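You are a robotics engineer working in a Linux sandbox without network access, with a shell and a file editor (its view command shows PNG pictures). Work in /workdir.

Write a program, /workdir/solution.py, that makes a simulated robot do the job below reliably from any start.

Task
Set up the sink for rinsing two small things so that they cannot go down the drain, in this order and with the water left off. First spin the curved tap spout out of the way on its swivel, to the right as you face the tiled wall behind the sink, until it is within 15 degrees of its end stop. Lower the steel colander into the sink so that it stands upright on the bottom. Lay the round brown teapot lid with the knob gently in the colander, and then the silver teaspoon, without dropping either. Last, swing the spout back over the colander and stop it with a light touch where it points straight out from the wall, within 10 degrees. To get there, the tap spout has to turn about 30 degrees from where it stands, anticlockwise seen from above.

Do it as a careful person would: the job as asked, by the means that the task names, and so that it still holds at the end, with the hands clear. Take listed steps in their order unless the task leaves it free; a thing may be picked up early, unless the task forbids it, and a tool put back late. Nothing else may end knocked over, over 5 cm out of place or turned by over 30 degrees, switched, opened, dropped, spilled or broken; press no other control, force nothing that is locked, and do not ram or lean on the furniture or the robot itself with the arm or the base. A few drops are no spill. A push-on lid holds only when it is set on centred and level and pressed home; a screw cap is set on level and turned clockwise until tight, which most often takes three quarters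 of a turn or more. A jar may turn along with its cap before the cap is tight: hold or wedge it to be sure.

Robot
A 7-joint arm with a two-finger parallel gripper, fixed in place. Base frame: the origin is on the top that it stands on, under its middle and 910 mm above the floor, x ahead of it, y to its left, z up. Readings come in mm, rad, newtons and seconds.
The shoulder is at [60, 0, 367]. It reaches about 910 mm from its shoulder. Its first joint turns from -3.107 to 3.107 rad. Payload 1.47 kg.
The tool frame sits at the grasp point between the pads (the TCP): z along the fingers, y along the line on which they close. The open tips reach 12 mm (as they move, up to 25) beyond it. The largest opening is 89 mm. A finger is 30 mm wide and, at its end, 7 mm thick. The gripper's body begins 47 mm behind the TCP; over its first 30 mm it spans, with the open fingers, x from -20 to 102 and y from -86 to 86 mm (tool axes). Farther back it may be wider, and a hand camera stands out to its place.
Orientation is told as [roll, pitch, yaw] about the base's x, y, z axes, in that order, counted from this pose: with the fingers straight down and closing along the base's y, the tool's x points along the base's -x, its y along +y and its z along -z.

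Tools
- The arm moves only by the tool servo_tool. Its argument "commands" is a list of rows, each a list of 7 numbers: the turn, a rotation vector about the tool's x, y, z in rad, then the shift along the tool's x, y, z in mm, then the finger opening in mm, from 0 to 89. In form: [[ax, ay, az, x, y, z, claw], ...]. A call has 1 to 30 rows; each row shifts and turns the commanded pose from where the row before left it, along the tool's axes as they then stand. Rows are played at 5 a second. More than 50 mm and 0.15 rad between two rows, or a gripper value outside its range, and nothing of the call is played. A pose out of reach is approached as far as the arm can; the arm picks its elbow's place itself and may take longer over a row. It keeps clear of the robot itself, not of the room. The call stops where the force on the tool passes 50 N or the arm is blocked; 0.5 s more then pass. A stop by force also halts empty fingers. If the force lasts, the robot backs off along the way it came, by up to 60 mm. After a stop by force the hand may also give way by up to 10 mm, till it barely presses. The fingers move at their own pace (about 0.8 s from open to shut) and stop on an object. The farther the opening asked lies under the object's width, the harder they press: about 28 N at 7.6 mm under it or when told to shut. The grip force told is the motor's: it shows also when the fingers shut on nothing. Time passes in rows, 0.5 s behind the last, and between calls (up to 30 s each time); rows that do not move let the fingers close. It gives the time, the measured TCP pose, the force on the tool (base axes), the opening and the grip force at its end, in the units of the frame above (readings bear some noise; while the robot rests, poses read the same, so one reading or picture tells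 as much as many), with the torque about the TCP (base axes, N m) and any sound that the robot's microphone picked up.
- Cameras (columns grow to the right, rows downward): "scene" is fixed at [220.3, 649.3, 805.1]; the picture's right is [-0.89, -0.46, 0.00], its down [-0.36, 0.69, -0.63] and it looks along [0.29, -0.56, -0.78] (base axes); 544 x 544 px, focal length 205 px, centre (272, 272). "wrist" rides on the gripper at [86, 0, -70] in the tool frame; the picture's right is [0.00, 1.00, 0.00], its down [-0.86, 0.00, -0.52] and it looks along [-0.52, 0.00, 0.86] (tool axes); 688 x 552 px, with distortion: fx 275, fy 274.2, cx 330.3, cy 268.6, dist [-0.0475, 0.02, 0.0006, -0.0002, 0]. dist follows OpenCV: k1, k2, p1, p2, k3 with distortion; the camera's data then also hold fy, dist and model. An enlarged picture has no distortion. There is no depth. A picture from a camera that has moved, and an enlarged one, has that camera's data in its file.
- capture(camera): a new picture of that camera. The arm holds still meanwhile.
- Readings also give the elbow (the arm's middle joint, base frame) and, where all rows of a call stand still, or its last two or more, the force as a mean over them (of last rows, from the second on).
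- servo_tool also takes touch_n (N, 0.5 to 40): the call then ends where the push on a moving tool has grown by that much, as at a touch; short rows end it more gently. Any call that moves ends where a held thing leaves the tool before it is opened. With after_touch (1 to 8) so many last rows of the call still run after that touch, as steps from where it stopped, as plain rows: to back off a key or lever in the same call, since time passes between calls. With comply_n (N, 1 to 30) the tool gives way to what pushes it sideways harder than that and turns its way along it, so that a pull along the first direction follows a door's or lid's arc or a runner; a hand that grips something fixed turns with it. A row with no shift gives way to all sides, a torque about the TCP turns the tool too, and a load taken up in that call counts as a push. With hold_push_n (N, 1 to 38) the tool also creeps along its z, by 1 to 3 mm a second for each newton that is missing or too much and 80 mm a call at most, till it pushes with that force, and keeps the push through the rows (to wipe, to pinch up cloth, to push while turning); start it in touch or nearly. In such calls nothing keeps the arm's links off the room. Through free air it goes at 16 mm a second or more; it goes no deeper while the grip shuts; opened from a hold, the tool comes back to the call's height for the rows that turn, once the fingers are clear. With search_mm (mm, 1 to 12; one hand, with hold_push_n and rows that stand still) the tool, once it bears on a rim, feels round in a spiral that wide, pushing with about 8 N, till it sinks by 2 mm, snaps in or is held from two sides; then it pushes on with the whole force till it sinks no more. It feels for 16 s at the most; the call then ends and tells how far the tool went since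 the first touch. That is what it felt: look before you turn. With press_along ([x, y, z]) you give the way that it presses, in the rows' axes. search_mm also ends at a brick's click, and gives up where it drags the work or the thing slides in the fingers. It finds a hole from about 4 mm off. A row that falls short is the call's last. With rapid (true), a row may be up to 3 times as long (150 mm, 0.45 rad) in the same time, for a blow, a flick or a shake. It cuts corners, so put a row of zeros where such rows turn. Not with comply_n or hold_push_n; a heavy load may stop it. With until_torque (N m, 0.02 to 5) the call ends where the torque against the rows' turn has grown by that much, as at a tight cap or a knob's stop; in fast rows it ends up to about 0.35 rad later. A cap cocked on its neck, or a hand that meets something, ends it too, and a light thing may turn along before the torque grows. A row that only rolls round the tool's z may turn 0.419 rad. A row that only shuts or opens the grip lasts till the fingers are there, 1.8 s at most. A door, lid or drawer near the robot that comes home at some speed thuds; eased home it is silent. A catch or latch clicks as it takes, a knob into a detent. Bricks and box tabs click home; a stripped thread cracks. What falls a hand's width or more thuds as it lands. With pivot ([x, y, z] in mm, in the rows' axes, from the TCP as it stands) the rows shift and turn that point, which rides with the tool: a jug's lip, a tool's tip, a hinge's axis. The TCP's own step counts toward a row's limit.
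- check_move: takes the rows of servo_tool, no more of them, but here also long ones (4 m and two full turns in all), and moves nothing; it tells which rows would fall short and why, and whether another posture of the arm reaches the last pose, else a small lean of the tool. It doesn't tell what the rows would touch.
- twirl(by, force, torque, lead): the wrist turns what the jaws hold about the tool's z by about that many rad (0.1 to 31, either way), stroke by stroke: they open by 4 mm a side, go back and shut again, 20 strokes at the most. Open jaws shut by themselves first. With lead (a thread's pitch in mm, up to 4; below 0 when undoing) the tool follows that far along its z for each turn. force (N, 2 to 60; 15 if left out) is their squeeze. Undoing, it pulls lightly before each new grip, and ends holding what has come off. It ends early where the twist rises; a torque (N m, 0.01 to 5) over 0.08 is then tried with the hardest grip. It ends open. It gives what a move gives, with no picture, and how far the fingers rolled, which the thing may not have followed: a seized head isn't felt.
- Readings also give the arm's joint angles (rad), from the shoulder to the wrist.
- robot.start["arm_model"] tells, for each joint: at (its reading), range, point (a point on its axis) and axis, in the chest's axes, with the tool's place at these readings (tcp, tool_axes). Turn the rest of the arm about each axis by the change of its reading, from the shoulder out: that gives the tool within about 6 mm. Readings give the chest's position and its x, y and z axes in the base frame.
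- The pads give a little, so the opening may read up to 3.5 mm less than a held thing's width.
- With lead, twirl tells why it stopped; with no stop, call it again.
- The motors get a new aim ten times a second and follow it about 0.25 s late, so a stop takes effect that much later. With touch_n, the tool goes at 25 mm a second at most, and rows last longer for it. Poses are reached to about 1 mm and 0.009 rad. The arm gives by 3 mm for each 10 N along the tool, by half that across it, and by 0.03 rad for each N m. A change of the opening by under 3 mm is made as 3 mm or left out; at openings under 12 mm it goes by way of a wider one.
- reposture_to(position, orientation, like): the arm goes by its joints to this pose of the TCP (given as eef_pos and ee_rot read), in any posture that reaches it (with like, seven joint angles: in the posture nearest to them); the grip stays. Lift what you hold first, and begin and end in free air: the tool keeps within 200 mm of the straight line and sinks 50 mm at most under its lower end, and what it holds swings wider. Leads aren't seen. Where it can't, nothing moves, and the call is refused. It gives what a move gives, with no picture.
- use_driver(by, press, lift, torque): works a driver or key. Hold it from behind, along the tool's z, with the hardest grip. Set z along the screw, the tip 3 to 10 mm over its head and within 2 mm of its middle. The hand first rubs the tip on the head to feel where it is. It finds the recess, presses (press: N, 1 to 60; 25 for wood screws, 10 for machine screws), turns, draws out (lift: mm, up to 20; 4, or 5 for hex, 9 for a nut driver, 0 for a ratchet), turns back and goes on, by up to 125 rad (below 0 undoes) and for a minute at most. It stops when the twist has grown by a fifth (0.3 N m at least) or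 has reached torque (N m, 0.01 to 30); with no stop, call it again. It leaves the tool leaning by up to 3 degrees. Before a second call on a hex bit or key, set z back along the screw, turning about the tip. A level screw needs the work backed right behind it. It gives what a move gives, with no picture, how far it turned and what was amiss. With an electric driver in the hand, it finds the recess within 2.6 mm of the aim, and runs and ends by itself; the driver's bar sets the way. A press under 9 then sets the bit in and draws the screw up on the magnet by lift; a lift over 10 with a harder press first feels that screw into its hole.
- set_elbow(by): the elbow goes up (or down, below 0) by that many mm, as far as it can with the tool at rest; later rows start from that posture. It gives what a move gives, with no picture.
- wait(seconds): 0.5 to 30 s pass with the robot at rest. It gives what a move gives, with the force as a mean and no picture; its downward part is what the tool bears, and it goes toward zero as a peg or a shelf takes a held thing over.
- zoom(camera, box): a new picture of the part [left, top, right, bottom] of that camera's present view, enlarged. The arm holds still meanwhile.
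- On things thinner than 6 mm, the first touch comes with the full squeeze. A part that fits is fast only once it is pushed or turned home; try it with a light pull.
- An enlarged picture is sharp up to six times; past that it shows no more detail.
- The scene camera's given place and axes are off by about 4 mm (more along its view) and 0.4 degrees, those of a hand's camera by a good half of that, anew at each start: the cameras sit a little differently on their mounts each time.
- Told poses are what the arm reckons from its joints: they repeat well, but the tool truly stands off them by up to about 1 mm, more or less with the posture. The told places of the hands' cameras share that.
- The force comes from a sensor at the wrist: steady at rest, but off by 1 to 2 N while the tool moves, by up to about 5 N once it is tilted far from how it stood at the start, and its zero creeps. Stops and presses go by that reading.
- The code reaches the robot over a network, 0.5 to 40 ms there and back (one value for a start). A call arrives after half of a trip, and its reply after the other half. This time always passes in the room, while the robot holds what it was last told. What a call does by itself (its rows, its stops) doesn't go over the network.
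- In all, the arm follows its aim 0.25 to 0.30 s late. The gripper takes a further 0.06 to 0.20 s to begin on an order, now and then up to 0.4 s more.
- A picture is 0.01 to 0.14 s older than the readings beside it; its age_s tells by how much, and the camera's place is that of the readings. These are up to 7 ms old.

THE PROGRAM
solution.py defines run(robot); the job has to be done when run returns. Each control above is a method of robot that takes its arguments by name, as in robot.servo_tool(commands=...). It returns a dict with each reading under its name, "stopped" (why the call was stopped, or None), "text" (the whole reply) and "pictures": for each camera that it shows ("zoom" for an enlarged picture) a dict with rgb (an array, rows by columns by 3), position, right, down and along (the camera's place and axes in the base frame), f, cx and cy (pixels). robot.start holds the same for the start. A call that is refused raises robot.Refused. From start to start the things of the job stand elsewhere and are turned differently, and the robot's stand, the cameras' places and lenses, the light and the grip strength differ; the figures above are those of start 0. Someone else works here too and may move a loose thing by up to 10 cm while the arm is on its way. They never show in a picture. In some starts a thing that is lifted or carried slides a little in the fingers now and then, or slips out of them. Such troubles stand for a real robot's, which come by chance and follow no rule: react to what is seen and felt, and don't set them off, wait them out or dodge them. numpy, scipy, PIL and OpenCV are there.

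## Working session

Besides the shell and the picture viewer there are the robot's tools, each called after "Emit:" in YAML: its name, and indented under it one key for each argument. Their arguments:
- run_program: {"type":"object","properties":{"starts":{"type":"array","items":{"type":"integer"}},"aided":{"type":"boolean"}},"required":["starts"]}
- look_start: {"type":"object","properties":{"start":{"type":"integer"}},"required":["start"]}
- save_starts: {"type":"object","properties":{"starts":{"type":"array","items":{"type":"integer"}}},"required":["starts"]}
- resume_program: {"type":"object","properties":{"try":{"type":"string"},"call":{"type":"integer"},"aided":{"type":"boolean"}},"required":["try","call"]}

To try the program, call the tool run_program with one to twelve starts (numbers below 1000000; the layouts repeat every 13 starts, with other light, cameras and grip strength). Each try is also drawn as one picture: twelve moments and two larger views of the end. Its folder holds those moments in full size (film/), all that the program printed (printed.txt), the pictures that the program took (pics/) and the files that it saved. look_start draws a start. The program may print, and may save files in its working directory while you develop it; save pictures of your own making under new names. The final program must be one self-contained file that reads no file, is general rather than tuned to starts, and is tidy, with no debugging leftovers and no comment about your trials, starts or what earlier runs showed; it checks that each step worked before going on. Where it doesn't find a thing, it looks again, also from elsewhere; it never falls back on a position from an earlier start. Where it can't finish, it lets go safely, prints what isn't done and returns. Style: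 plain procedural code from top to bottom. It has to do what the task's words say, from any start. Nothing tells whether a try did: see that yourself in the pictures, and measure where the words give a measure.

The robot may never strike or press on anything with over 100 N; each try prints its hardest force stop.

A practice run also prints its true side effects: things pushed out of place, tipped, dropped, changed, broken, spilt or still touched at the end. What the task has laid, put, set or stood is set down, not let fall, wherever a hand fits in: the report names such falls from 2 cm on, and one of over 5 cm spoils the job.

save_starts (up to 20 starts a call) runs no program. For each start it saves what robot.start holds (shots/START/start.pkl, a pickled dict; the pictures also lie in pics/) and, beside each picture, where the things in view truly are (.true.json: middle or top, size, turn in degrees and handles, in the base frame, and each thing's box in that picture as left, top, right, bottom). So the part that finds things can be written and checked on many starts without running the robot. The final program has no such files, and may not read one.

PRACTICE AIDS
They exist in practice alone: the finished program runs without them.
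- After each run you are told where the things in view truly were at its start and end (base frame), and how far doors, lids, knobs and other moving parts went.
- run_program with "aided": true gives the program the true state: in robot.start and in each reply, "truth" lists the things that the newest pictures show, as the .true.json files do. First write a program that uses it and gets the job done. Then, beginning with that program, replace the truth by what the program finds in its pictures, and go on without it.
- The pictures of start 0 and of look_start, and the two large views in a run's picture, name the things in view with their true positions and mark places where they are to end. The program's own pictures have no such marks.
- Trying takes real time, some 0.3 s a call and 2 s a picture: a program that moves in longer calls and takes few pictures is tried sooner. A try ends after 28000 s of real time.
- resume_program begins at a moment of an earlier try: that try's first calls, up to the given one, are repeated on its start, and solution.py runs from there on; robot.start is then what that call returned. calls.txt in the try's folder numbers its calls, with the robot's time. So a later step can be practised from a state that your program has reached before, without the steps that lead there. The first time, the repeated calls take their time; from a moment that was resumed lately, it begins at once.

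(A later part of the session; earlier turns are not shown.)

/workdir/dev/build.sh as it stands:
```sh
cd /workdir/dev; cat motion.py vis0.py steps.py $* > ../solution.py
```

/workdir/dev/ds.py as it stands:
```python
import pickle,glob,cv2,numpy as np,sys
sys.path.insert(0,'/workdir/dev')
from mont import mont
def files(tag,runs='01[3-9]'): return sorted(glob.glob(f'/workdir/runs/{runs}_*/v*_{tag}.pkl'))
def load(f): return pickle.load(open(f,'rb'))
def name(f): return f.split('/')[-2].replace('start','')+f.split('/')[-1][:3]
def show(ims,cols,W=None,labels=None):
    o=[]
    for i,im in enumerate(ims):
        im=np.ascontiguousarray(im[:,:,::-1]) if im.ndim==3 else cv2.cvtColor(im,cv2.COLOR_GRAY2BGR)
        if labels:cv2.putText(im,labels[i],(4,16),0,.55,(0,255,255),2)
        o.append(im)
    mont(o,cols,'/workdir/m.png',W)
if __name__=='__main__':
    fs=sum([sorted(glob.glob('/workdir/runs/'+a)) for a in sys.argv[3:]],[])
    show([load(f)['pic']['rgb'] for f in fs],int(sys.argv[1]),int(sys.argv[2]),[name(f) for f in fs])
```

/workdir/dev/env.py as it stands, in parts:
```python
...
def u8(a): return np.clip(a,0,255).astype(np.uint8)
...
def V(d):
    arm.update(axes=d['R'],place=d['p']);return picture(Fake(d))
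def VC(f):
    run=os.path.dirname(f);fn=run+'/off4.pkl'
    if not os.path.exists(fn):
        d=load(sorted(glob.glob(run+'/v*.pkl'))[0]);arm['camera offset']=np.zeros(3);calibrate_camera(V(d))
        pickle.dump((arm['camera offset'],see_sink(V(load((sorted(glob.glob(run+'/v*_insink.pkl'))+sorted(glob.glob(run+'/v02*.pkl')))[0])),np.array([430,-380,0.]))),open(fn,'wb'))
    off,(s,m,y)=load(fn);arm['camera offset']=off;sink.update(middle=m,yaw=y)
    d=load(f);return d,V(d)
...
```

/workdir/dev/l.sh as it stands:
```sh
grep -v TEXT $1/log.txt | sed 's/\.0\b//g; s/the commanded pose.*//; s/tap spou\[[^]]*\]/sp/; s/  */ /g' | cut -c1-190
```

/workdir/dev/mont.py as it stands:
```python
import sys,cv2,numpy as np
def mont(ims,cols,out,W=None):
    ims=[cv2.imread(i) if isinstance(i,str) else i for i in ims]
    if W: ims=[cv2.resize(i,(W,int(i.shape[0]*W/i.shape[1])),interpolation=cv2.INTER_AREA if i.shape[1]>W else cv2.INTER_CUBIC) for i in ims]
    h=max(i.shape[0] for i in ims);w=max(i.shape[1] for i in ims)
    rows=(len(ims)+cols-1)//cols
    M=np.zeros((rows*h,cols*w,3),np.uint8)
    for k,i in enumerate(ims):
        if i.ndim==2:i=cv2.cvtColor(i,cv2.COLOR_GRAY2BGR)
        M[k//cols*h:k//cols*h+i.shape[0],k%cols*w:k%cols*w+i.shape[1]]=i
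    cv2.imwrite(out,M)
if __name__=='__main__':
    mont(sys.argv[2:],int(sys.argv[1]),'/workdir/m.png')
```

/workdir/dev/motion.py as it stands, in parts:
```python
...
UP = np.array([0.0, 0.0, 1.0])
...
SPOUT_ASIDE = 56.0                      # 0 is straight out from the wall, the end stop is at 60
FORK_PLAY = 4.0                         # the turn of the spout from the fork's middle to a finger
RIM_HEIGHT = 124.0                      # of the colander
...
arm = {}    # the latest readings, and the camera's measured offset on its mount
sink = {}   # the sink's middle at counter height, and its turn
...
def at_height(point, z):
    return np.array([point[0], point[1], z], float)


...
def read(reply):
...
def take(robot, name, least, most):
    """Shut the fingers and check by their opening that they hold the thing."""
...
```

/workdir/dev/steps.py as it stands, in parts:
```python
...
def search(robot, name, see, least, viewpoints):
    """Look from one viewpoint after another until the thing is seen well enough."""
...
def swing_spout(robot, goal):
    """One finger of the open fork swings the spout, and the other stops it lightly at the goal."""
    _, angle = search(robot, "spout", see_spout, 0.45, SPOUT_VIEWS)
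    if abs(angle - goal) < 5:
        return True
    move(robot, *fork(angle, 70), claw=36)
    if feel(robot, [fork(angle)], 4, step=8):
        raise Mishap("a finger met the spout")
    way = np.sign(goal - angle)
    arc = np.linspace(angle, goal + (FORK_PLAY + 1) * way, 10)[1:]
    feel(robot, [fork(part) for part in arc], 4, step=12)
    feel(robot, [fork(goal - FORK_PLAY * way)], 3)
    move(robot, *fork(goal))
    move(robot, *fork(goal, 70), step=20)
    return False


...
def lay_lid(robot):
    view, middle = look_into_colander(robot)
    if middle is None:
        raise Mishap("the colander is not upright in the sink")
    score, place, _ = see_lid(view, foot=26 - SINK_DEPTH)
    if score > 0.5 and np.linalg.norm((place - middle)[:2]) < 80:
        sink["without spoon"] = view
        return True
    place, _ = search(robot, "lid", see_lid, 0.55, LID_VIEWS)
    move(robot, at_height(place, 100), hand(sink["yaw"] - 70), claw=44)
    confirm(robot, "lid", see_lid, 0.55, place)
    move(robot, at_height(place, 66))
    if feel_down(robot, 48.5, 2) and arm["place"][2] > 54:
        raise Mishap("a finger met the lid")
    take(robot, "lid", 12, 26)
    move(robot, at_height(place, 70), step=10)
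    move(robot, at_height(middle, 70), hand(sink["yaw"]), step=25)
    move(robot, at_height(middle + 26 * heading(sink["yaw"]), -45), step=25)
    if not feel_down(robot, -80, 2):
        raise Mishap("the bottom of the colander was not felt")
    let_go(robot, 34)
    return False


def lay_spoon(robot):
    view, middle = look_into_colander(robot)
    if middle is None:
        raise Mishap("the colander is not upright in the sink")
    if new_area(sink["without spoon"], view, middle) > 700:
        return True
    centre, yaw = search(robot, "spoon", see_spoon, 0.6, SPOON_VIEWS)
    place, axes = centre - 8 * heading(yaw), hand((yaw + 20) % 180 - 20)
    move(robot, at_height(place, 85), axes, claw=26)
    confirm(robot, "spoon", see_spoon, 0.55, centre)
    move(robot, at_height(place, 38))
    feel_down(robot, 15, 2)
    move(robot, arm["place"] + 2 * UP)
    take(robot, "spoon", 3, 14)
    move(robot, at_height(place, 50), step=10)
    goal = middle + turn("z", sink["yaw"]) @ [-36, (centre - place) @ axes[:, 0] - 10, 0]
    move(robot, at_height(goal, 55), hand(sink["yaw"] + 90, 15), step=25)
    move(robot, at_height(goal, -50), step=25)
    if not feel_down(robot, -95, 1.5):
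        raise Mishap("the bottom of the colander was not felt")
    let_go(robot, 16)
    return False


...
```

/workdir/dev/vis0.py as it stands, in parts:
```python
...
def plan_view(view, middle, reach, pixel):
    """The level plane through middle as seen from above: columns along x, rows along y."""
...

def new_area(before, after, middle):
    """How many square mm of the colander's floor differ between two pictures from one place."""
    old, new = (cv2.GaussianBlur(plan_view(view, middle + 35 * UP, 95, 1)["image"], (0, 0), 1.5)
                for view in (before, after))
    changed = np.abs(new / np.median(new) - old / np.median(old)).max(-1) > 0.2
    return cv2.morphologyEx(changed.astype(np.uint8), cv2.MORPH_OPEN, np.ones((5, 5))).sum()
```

Emit:
run_program:
  starts: [130,131,132,133]
  aided: true

```text
start 130: the program ran to its end; ended at 149 s after 103 calls; force stops 0; side effects: none; picture: runs/015_start130/film.png
truly, at the start (base frame, mm): tap spout middle [464.0, -558.0, 161.0], turned to 25.0 degrees (shut 8.0, open 60.0); colander middle [20.0, -360.0, 63.0], turned -180.0 degrees; sink top [473.0, -405.0, -138.0], turned -180.0 degrees; teapot lid middle [225.0, -430.0, 20.0], turned -180.0 degrees; teaspoon middle [223.0, -259.0, 7.0], turned -99.0 degrees
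truly, at the end (base frame, mm): tap spout middle [480.0, -554.0, 161.0], turned to 2.5 degrees (shut 8.0, open 60.0); colander middle [471.0, -405.0, -75.0], turned 179.0 degrees; sink top [473.0, -405.0, -138.0], turned -180.0 degrees; teapot lid middle [491.0, -405.0, -96.0], turned -111.0 degrees; teaspoon middle [455.0, -414.0, -97.0], turned -86.0 degrees; spray cap middle [331.0, -594.0, 100.0], turned 180.0 degrees; small pump spray middle [331.0, -594.0, 52.0], turned 180.0 degrees; cold tap handle middle [424.0, -597.0, 56.0], turned to -0.0 degrees (shut 0.0, open 75.0); red moose mug middle [313.0, -591.0, 35.0], turned -180.0 degrees; soap dispenser middle [192.0, -588.0, 62.0], turned -180.0 degrees; hot tap handle middle [540.0, -596.0, 56.0], turned to 0.0 degrees (shut 0.0, open 75.0); dish soap middle [95.0, -575.0, 113.0], turned -172.0 degrees; cutlery cup middle [705.0, -515.0, 89.0], turned -180.0 degrees
truly, parts that move: tap spout turns from 8 (shut) to 60 (open) degrees: 25 at the start, 2.5 to 56.8 on the way, 2.5 at the end; cold tap handle turns from 0 (shut) to 75 (open) degrees: -0 at the start, -0 to -0 on the way, -0 at the end; hot tap handle turns from 0 (shut) to 75 (open) degrees: 0 at the start, 0 to 0 on the way, 0 at the end; kettle lid turns from 0 (shut) to 82 (open) degrees: -0 at the start, -0 to -0 on the way, -0 at the end; top drawer slides from 0 (shut) to 595 (open) mm: 0 at the start, 0 to 0 on the way, 0 at the end; soap pump slides from 0 (shut) to 14 (open) mm: -0 at the start, -0 to -0 on the way, -0 at the end; kettle switch turns from 0 (shut) to 14 (open) degrees: 0 at the start, 0 to 0 on the way, 0 at the end
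All done.

start 131: the program ran to its end; ended at 122 s after 82 calls; force stops 0; side effects: none; picture: runs/015_start131/film.png
truly, at the start (base frame, mm): tap spout middle [464.0, -558.0, 161.0], turned to 25.0 degrees (shut 8.0, open 60.0); colander middle [20.0, -360.0, 63.0], turned -180.0 degrees; sink top [473.0, -405.0, -138.0], turned -180.0 degrees; teapot lid middle [230.0, -384.0, 20.0], turned -88.0 degrees; teaspoon middle [309.0, -202.0, 7.0], turned 5.0 degrees
truly, at the end (base frame, mm): tap spout middle [480.0, -554.0, 161.0], turned to 2.2 degrees (shut 8.0, open 60.0); colander middle [468.0, -406.0, -75.0], turned 177.0 degrees; sink top [473.0, -405.0, -138.0], turned -180.0 degrees; teapot lid middle [487.0, -406.0, -96.0], turned -18.0 degrees; spray cap middle [331.0, -594.0, 100.0], turned 180.0 degrees; small pump spray middle [331.0, -594.0, 52.0], turned 180.0 degrees; cold tap handle middle [424.0, -597.0, 56.0], turned to -0.0 degrees (shut 0.0, open 75.0); red moose mug middle [313.0, -591.0, 35.0], turned -180.0 degrees; soap pump middle [192.0, -571.0, 146.0], slid to -0.0 (shut 0.0, open 14.0); soap dispenser middle [192.0, -588.0, 62.0], turned -180.0 degrees; hot tap handle middle [540.0, -596.0, 56.0], turned to 0.0 degrees (shut 0.0, open 75.0); dish soap middle [95.0, -575.0, 113.0], turned -172.0 degrees; cutlery cup middle [705.0, -515.0, 89.0], turned -180.0 degrees
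truly, parts that move: tap spout turns from 8 (shut) to 60 (open) degrees: 25 at the start, -1.5 to 57.5 on the way, 2.2 at the end; cold tap handle turns from 0 (shut) to 75 (open) degrees: -0 at the start, -0 to -0 on the way, -0 at the end; hot tap handle turns from 0 (shut) to 75 (open) degrees: 0 at the start, 0 to 0 on the way, 0 at the end; soap pump slides from 0 (shut) to 14 (open) mm: -0 at the start, -0 to -0 on the way, -0 at the end; kettle switch turns from 0 (shut) to 14 (open) degrees: 0 at the start, 0 to 0 on the way, 0 at the end
All done.

start 132: the program ran to its end; ended at 147 s after 103 calls; force stops 0; side effects: none; picture: runs/015_start132/film.png
truly, at the start (base frame, mm): tap spout middle [464.0, -558.0, 161.0], turned to 25.0 degrees (shut 8.0, open 60.0); colander middle [20.0, -360.0, 63.0], turned -180.0 degrees; sink top [473.0, -405.0, -138.0], turned -180.0 degrees; teapot lid middle [231.0, -455.0, 20.0], turned -1.0 degrees; teaspoon middle [220.0, -230.0, 7.0], turned -90.0 degrees
truly, at the end (base frame, mm): tap spout middle [481.0, -554.0, 161.0], turned to 1.1 degrees (shut 8.0, open 60.0); colander middle [468.0, -404.0, -75.0], turned 178.0 degrees; sink top [473.0, -405.0, -138.0], turned -180.0 degrees; teapot lid middle [489.0, -406.0, -96.0], turned 69.0 degrees; teaspoon middle [450.0, -416.0, -97.0], turned -87.0 degrees; spray cap middle [331.0, -594.0, 100.0], turned 180.0 degrees; small pump spray middle [331.0, -594.0, 52.0], turned 180.0 degrees; cold tap handle middle [424.0, -597.0, 56.0], turned to -0.0 degrees (shut 0.0, open 75.0); red moose mug middle [313.0, -591.0, 35.0], turned -180.0 degrees; soap dispenser middle [192.0, -588.0, 62.0], turned -180.0 degrees; hot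 tap handle middle [540.0, -596.0, 56.0], turned to 0.0 degrees (shut 0.0, open 75.0); dish soap middle [95.0, -575.0, 113.0], turned -172.0 degrees; cutlery cup middle [705.0, -515.0, 89.0], turned -180.0 degrees
truly, parts that move: tap spout turns from 8 (shut) to 60 (open) degrees: 25 at the start, -2.1 to 56.3 on the way, 1.1 at the end; cold tap handle turns from 0 (shut) to 75 (open) degrees: -0 at the start, -0 to -0 on the way, -0 at the end; hot tap handle turns from 0 (shut) to 75 (open) degrees: 0 at the start, 0 to 0 on the way, 0 at the end; top drawer slides from 0 (shut) to 595 (open) mm: 0 at the start, 0 to 0 on the way, 0 at the end; soap pump slides from 0 (shut) to 14 (open) mm: -0 at the start, -0 to -0 on the way, -0 at the end; kettle switch turns from 0 (shut) to 14 (open) degrees: 0 at the start, 0 to 0 on the way, 0 at the end
All done.

start 133: the program ran to its end; ended at 155 s after 106 calls; force stops 0; side effects: none; picture: runs/015_start133/film.png
truly, at the start (base frame, mm): tap spout middle [464.0, -558.0, 161.0], turned to 25.0 degrees (shut 8.0, open 60.0); colander middle [20.0, -360.0, 63.0], turned -180.0 degrees; sink top [473.0, -405.0, -138.0], turned -180.0 degrees; teapot lid middle [228.0, -378.0, 20.0], turned -1.0 degrees; teaspoon middle [249.0, -231.0, 7.0], turned -109.0 degrees
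truly, at the end (base frame, mm): tap spout middle [481.0, -554.0, 161.0], turned to 1.4 degrees (shut 8.0, open 60.0); colander middle [469.0, -407.0, -75.0], turned 179.0 degrees; sink top [473.0, -405.0, -138.0], turned -180.0 degrees; teapot lid middle [490.0, -408.0, -96.0], turned 68.0 degrees; teaspoon middle [460.0, -414.0, -98.0], turned -85.0 degrees; spray cap middle [331.0, -594.0, 100.0], turned 180.0 degrees; small pump spray middle [331.0, -594.0, 52.0], turned 180.0 degrees; cold tap handle middle [424.0, -597.0, 56.0], turned to -0.0 degrees (shut 0.0, open 75.0); red moose mug middle [313.0, -591.0, 35.0], turned -180.0 degrees; soap dispenser middle [192.0, -588.0, 62.0], turned -180.0 degrees; hot tap handle middle [540.0, -596.0, 56.0], turned to 0.0 degrees (shut 0.0, open 75.0); dish soap middle [95.0, -575.0, 113.0], turned -172.0 degrees; cutlery cup middle [705.0, -515.0, 89.0], turned -180.0 degrees
truly, parts that move: tap spout turns from 8 (shut) to 60 (open) degrees: 25 at the start, -1.1 to 57.9 on the way, 1.4 at the end; cold tap handle turns from 0 (shut) to 75 (open) degrees: -0 at the start, -0 to -0 on the way, -0 at the end; hot tap handle turns from 0 (shut) to 75 (open) degrees: 0 at the start, 0 to 0 on the way, 0 at the end; soap pump slides from 0 (shut) to 14 (open) mm: -0 at the start, -0 to -0 on the way, -0 at the end; kettle lid turns from 0 (shut) to 82 (open) degrees: -0 at the start, -0 to -0 on the way, -0 at the end; kettle switch turns from 0 (shut) to 14 (open) degrees: 0 at the start, 0 to 0 on the way, 0 at the end; top drawer slides from 0 (shut) to 595 (open) mm: 0 at the start, 0 to 0 on the way, 0 at the end
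All done.
```

```bash
cd /workdir && sh dev/l.sh runs/015_start131 | sed -n '60,125p'; python3 dev/ds.py 3 620 '015_start131/v*_lid-colander.pkl' '015_start131/v*_spoon-colander.pkl'
```

```text
 SEE see_colander 0.88 [465.5, -406.5, -138] -2
 SEE see_lid 0.24 [270.1, -483.2, -102.5] 0
50 servo 7 t 75.8 [288.4, -351.1, 143.6] el 389 q [2.4 1.3 1.2 0.7] F [-0.1, 0.4, -0.4] w 88.8 
51 SNAP 11 lid-search spout 55.9/ ander[466, -406, -75] 177/1 t lid[230, -384, 20] -88/0 spoon[309, -202, 7] 5/0
 SEE see_lid 0.93 [229.1, -384.6, 9.5] 0
52 servo 8 t 78.2 [258, -368.1, 121.5] el 390 q [2.3 1.4 1.3 1.5] F [-0.1, -0.1, -0.2] w 44.1 
53 servo 8 t 80.3 [229.7, -384.2, 100.3] el 403 q [2.3 1.5 1.4 2.3] F [0.3, -0.2, 0.1] w 44.1 
54 SNAP 12 lid-confirm spout 55.9/ ander[466, -406, -75] 177/1 t lid[230, -384, 20] -88/0 spoon[309, -202, 7] 5/0
 SEE see_lid 0.94 [228.9, -382.3, 9.5] 0
55 servo 1 t 81.3 [228.9, -385.2, 65.5] el 387 q [2.3 1.6 1.4 2.3] F [0.1, -0.2, 0] w 44.1 
56 servo 6 t 83.2 [229.3, -384.8, 49.1] el 382 q [2.3 1.7 1.3 2.3] F [0, -0.3, 0.1] w 44.1 
57 servo 1 t 84.8 [229.3, -384.9, 49.1] el 382 q [2.3 1.7 1.3 2.3] F [0.3, -0.5, 0.3] w 19.2 
 NOTE mean force: [0.25, -0.41, 0.17]
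58 servo 3 t 85.9 [228.5, -384.9, 70.2] el 389 q [2.3 1.6 1.4 2.3] F [0.2, -0.3, -0.9] T [0.04, 0.03, -0.01] w 19.2 
59 servo 8 t 88.1 [417.4, -403.1, 68.9] el 382 q [1.8 1.5 1.4 1.8] F [-0.1, -0.2, -0.6] T [0.02, 0, -0.01] w 19.2 
60 servo 2 t 89.7 [466.3, -406.3, 70.6] el 377 q [1.7 1.5 1.4 1.6] F [-0.1, -0.4, -0.6] T [0.06, 0, 0] w 19.2 
61 servo 5 t 91.3 [491.1, -405.8, -44.3] el 319 q [1.5 1.6 1.2 1.7] F [0.5, -0.7, 0] T [0.09, 0.05, 0] w 19.2 
62 servo 12 t 93.6 [490.3, -406.7, -65.7] el 310 q [1.4 1.7 1.2 1.7] F [-0.7, -0.4, 0] T [0.05, 0.01, -0.01] w 19.2 STOP stopped in row 9: the force on the tool changed by as much as was ask
63 SNAP 13 lid-go spout 55.9/ ander[468, -406, -75] 177/2 t lid[490, -406, -95] -18/1 spoon[309, -202, 7] 5/0
64 servo 1 t 94.7 [490.4, -406.7, -65.8] el 310 q [1.4 1.7 1.2 1.7] F [0, -0.2, 0] w 34.5 
 NOTE mean force: [-0.21, -0.3, 0.03]
65 servo 4 t 96 [490.4, -406.2, -4.7] el 341 q [1.5 1.6 1.3 1.7] F [-0.1, -0.1, 0] w 34.5 
66 servo 3 t 97.2 [490.5, -405.8, 99.1] el 390 q [1.6 1.5 1.4 1.7] F [0.1, -0.5, 0] w 34.5 
67 servo 8 t 99.3 [478.3, -372.8, 106.7] el 371 q [1.9 1.4 1.2 0.8] F [-0.1, 0.4, -0.3] w 88.5 
68 servo 5 t 100.8 [470.2, -351.2, 110.1] el 355 q [2.1 1.6 1. 0.2] F [0.1, 0.8, -0.4] w 88.5 
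69 SNAP 14 lid-colander spout 55.9/ ander[468, -406, -75] 177/1 t lid[487, -406, -96] -18/1 spoon[309, -202, 7] 5/0
 SEE see_colander 0.92 [467.6, -407, -138] -2
 SEE see_lid 0.94 [487.4, -407.7, -102.5] 0
70 servo 1 t 102.2 [470.6, -351.1, 109.9] el 354 q [2.1 1.6 1. 0.2] F [-0.1, 0.9, -0.5] w 88.5 
71 SNAP 15 spoon-colander spout 55.9/ ander[468, -406, -75] 177/1 t lid[487, -406, -96] -18/1 spoon[309, -202, 7] 5/0
 SEE see_colander 0.92 [467.2, -406.6, -138] -2
 SEE new_area 825
72 servo 6 t 105.2 [365.4, -412.7, 177.7] el 322 q [ 2.5 2.5 1.1 -1.1] F [-0.1, 1.5, -0.6] w 88.5 
73 set_e 0 t 106.3 [365.8, -412.3, 177.6] el 393 q [ 2.5 2.5 0.9 -1.2] F [-0.1, 1.6, -0.3] w 88.5 
74 SNAP 16 back-search spout 55.9/ ander[468, -406, -75] 177/1 t lid[487, -406, -96] -18/1 spoon[309, -202, 7] 5/0
 SEE see_spout 0.72 [481.2, -597, 0] 55.5
75 servo 3 t 107.6 [355.1, -505.6, 224.5] el 403 q [ 2.3 2.4 1.4 -1.5] F [0, 1.1, -0.2] w 35.7 
76 servo 9 t 111.8 [397.7, -539, 179.5] el 383 q [ 2.1 2.5 1.2 -1.5] F [0.1, 1.2, -0.2] w 35.7 
77 servo 9 t 116.6 [490.7, -494.9, 179.5] el 373 q [ 1.9 1.7 0.4 -0.2] F [-1, 1.6, -0.8] w 35.7 
78 servo 5 t 118.3 [473.6, -495.8, 179.5] el 383 q [ 1.9 2. 0.5 -0.5] F [0.9, 2.1, -0.6] w 36 
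79 servo 1 t 119 [479.9, -494.7, 178.5] el 383 q [ 1.9 1.9 0.4 -0.4] F [-0.4, 1.8, -0.7] w 35.7 
80 servo 4 t 120.5 [469.1, -443.1, 223.9] el 418 q [ 2.1 1.8 0.4 -0.4] F [-0.5, 1.6, -0.7] w 35.7 
81 servo 3 t 121.6 [364.8, -411.8, 179.1] el 400 q [ 2.5 2.5 0.9 -1.3] F [-0.1, 1.9, -1.1] w 88.8 
82 SNAP 17 back-search spout 2.2/ ander[468, -406, -75] 177/1 t lid[487, -406, -96] -18/1 spoon[309, -202, 7] 5/0
 SEE see_spout 0.66 [481.2, -597, 0] 1.5
```

View /workdir/m.png

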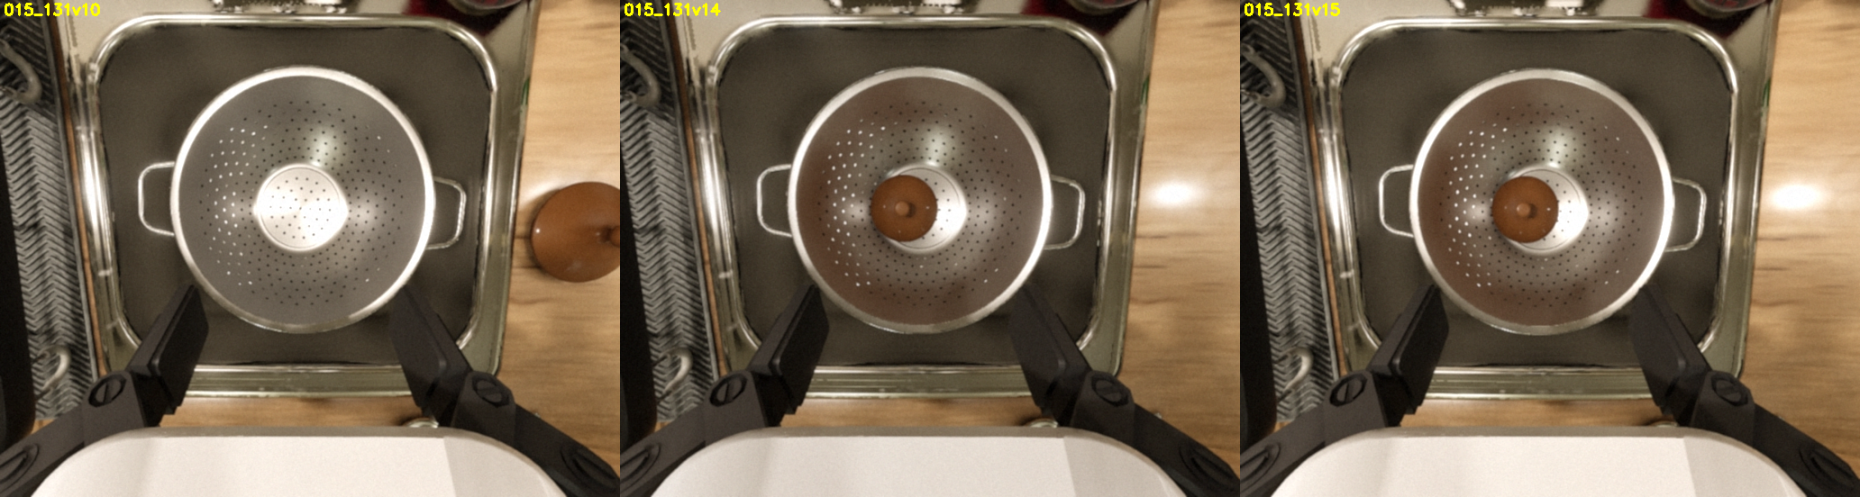

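```bash
cd /workdir/dev && cat > t26.py <<'E'
from env import *
def V2(f):
    d=load(f);arm['camera offset']=d['offset'];sink.update(d['sink']);return d,V(d)
def area(before,after,middle,th=30):
    old, new = (cv2.GaussianBlur(plan_view(view, middle + 35 * UP, 95, 1)["image"].mean(-1), (0, 0), 1.5) for view in (before, after))
    old=np.interp(old,np.sort(old,None),np.sort(new,None))
    changed=np.abs(new-old)>.2*np.median(new)
    return cv2.morphologyEx(changed.astype(np.uint8), cv2.MORPH_OPEN, np.ones((5, 5))).sum(),old,new
def area2(before,after,middle):
    old, new = (np.log(10+cv2.GaussianBlur(plan_view(view, middle + 35 * UP, 95, 1)["image"].mean(-1), (0, 0), 1.5)) for view in (before, after))
    fit=np.polyval(np.polyfit(old.ravel(),new.ravel(),2),old)
    return cv2.morphologyEx((np.abs(new-fit)>.18).astype(np.uint8), cv2.MORPH_OPEN, np.ones((5, 5))).sum()
ims=[]
for r in sorted(glob.glob('/workdir/runs/01[345]_*')):
    a=sorted(glob.glob(r+'/v*_lidin.pkl')+glob.glob(r+'/v*_lid-colander.pkl'));b=sorted(glob.glob(r+'/v*_spoonin.pkl')+glob.glob(r+'/v*_spoon-colander.pkl'))[:2]
    if not b:continue
    L=V2 if '015' in r else VC
    d,v0=L(a[-1]);m=at_height(d['all']['colander']['centre'],-138)
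    print(r[-8:],[(int(new_area(v0,L(x)[1],m)),int(area(v0,L(x)[1],m)[0]),int(area2(v0,L(x)[1],m))) for x in b])
    if '131' in r:
        P=[plan_view(v,m+35*UP,95,.4)['image'] for v in(v0,L(b[0])[1])];print(np.median(P[0]),np.median(P[1]),np.percentile(P[0],97),np.percentile(P[1],97))
        show([u8(P[0]),u8(P[1]),u8(128+3*(P[1]-P[0]))],3)
E
python3 t26.py
```

```text
3_start0 [(30, 30, 20), (2903, 2884, 2508)]
_start11 [(0, 0, 0), (2413, 2350, 2047)]
start101 [(23, 48, 24), (2561, 2494, 2157)]
start102 [(25, 0, 0), (2320, 2015, 1810)]
start103 [(0, 0, 0), (2636, 2382, 1960)]
start104 [(0, 0, 0), (2754, 2385, 2179)]
start105 [(0, 0, 0), (2581, 3117, 2333)]
start107 [(0, 0, 25), (2932, 2615, 2336)]
start109 [(25, 25, 25), (3586, 1824, 1649)]
start110 [(0, 0, 0), (2525, 2715, 2380)]
start112 [(0, 0, 0), (2179, 1881, 1626)]
start130 [(15, 15, 45), (2337, 2005, 1793)]
start131 [(858, 0, 0)]
95.81836 104.3291 246.13281 253.3125
start132 [(0, 0, 0), (2418, 2056, 1873)]
start133 [(0, 0, 0), (2045, 1594, 1547)]/workdir/dev/t26.py:11: RankWarning: Polyfit may be poorly conditioned
  fit=np.polyval(np.polyfit(old.ravel(),new.ravel(),2),old)
/workdir/dev/t26.py:11: RankWarning: Polyfit may be poorly conditioned
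  fit=np.polyval(np.polyfit(old.ravel(),new.ravel(),2),old)
/workdir/dev/t26.py:11: RankWarning: Polyfit may be poorly conditioned
  fit=np.polyval(np.polyfit(old.ravel(),new.ravel(),2),old)
/workdir/dev/t26.py:11: RankWarning: Polyfit may be poorly conditioned
  fit=np.polyval(np.polyfit(old.ravel(),new.ravel(),2),old)
/workdir/dev/t26.py:11: RankWarning: Polyfit may be poorly conditioned
  fit=np.polyval(np.polyfit(old.ravel(),new.ravel(),2),old)
/workdir/dev/t26.py:11: RankWarning: Polyfit may be poorly conditioned
  fit=np.polyval(np.polyfit(old.ravel(),new.ravel(),2),old)
/workdir/dev/t26.py:11: RankWarning: Polyfit may be poorly conditioned
  fit=np.polyval(np.polyfit(old.ravel(),new.ravel(),2),old)
/workdir/dev/t26.py:11: RankWarning: Polyfit may be poorly conditioned
  fit=np.polyval(np.polyfit(old.ravel(),new.ravel(),2),old)
/workdir/dev/t26.py:11: RankWarning: Polyfit may be poorly conditioned
  fit=np.polyval(np.polyfit(old.ravel(),new.ravel(),2),old)
/workdir/dev/t26.py:11: RankWarning: Polyfit may be poorly conditioned
  fit=np.polyval(np.polyfit(old.ravel(),new.ravel(),2),old)
/workdir/dev/t26.py:11: RankWarning: Polyfit may be poorly conditioned
  fit=np.polyval(np.polyfit(old.ravel(),new.ravel(),2),old)
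/workdir/dev/t26.py:11: RankWarning: Polyfit may be poorly conditioned
  fit=np.polyval(np.polyfit(old.ravel(),new.ravel(),2),old)
/workdir/dev/t26.py:11: RankWarning: Polyfit may be poorly conditioned
  fit=np.polyval(np.polyfit(old.ravel(),new.ravel(),2),old)
/workdir/dev/t26.py:11: RankWarning: Polyfit may be poorly conditioned
  fit=np.polyval(np.polyfit(old.ravel(),new.ravel(),2),old)
/workdir/dev/t26.py:11: RankWarning: Polyfit may be poorly conditioned
  fit=np.polyval(np.polyfit(old.ravel(),new.ravel(),2),old)
/workdir/dev/t26.py:11: RankWarning: Polyfit may be poorly conditioned
  fit=np.polyval(np.polyfit(old.ravel(),new.ravel(),2),old)
/workdir/dev/t26.py:11: RankWarning: Polyfit may be poorly conditioned
  fit=np.polyval(np.polyfit(old.ravel(),new.ravel(),2),old)
/workdir/dev/t26.py:11: RankWarning: Polyfit may be poorly conditioned
  fit=np.polyval(np.polyfit(old.ravel(),new.ravel(),2),old)
/workdir/dev/t26.py:11: RankWarning: Polyfit may be poorly conditioned
  fit=np.polyval(np.polyfit(old.ravel(),new.ravel(),2),old)
/workdir/dev/t26.py:11: RankWarning: Polyfit may be poorly conditioned
  fit=np.polyval(np.polyfit(old.ravel(),new.ravel(),2),old)
/workdir/dev/t26.py:11: RankWarning: Polyfit may be poorly conditioned
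  fit=np.polyval(np.polyfit(old.ravel(),new.ravel(),2),old)
/workdir/dev/t26.py:11: RankWarning: Polyfit may be poorly conditioned
  fit=np.polyval(np.polyfit(old.ravel(),new.ravel(),2),old)
/workdir/dev/t26.py:11: RankWarning: Polyfit may be poorly conditioned
  fit=np.polyval(np.polyfit(old.ravel(),new.ravel(),2),old)
/workdir/dev/t26.py:11: RankWarning: Polyfit may be poorly conditioned
  fit=np.polyval(np.polyfit(old.ravel(),new.ravel(),2),old)
/workdir/dev/t26.py:11: RankWarning: Polyfit may be poorly conditioned
  fit=np.polyval(np.polyfit(old.ravel(),new.ravel(),2),old)
/workdir/dev/t26.py:11: RankWarning: Polyfit may be poorly conditioned
  fit=np.polyval(np.polyfit(old.ravel(),new.ravel(),2),old)
/workdir/dev/t26.py:11: RankWarning: Polyfit may be poorly conditioned
  fit=np.polyval(np.polyfit(old.ravel(),new.ravel(),2),old)
/workdir/dev/t26.py:11: RankWarning: Polyfit may be poorly conditioned
  fit=np.polyval(np.polyfit(old.ravel(),new.ravel(),2),old)
/workdir/dev/t26.py:11: RankWarning: Polyfit may be poorly conditioned
  fit=np.polyval(np.polyfit(old.ravel(),new.ravel(),2),old)
```

View /workdir/m.png

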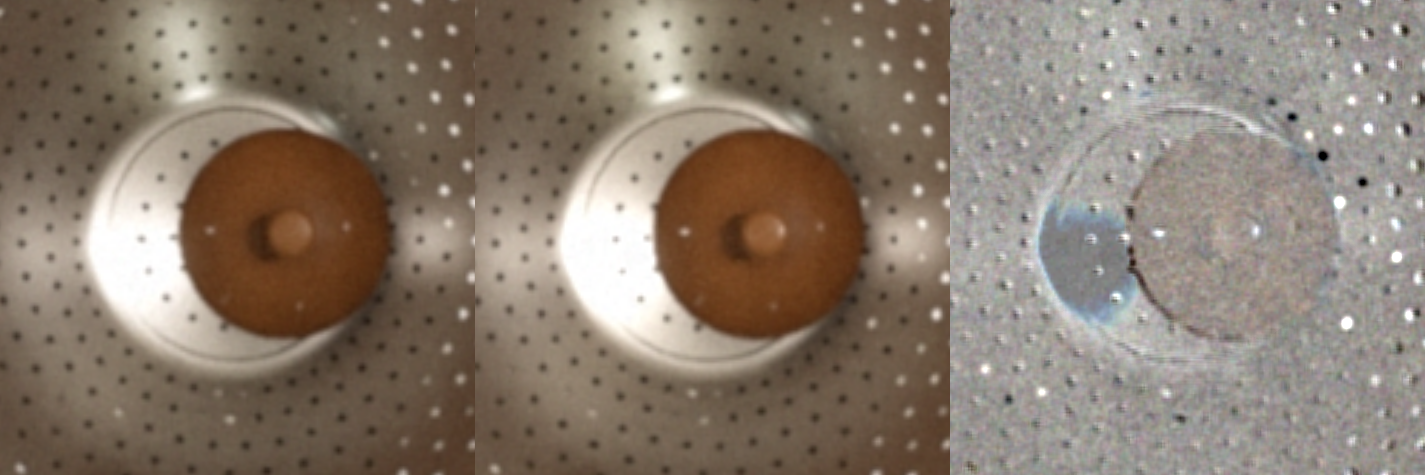

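```bash
cd /workdir/dev && python3 - <<'E'
s=open('vis0.py').read()
a=s.index('def new_area')
s=s[:a]+'''def new_area(before, after, middle):
    """How many square mm in the colander differ between two pictures, whatever their exposure."""
    old, new = (cv2.GaussianBlur(plan_view(view, middle + 35 * UP, 95, 1)["image"].mean(-1), (0, 0), 1.5)
                for view in (before, after))
    old = np.interp(old, np.sort(old, None), np.sort(new, None))
    changed = np.abs(new - old) > 0.2 * np.median(new)
    return cv2.morphologyEx(changed.astype(np.uint8), cv2.MORPH_OPEN, np.ones((5, 5))).sum()
'''
open('vis0.py','w').write(s)
s=open('steps.py').read()
s=s.replace('''        sink["without spoon"] = view
''','')
s=s.replace('''    if new_area(sink["without spoon"], view, middle) > 700:''','''    if "without spoon" in sink and new_area(sink["without spoon"], view, middle) > 600:''')
s=s.replace('''    take(robot, "spoon", 3, 14)
''','''    take(robot, "spoon", 3, 14)
    sink["without spoon"] = view
''')
s=s.replace('(FORK_PLAY + 1)','(FORK_PLAY + 2)')
open('steps.py','w').write(s)
s=open('motion.py').read()
s=s.replace('FORK_PLAY = 4.0','FORK_PLAY = 3.3')
open('motion.py','w').write(s)
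E
sh build.sh hook.py
cat > sum.py <<'E'
import sys,glob,re,numpy as np
for r in sorted(sum([glob.glob('/workdir/runs/'+a+'_*') for a in sys.argv[1:]],[])):
    L=open(r+'/log.txt').read().split('\n');o=[]
    for l in L:
        if 'RECOVER' in l:o.append('!')
        m=re.search(r'SEE (?:see_|new_)(\w+) (\S+)',l)
        if m:o.append(m[1][:3]+(m[2][1:] if m[2].startswith('0.') else m[2]))
    print(r.split('/')[-1],' '.join(o))
E
```

```text
(no output)
```

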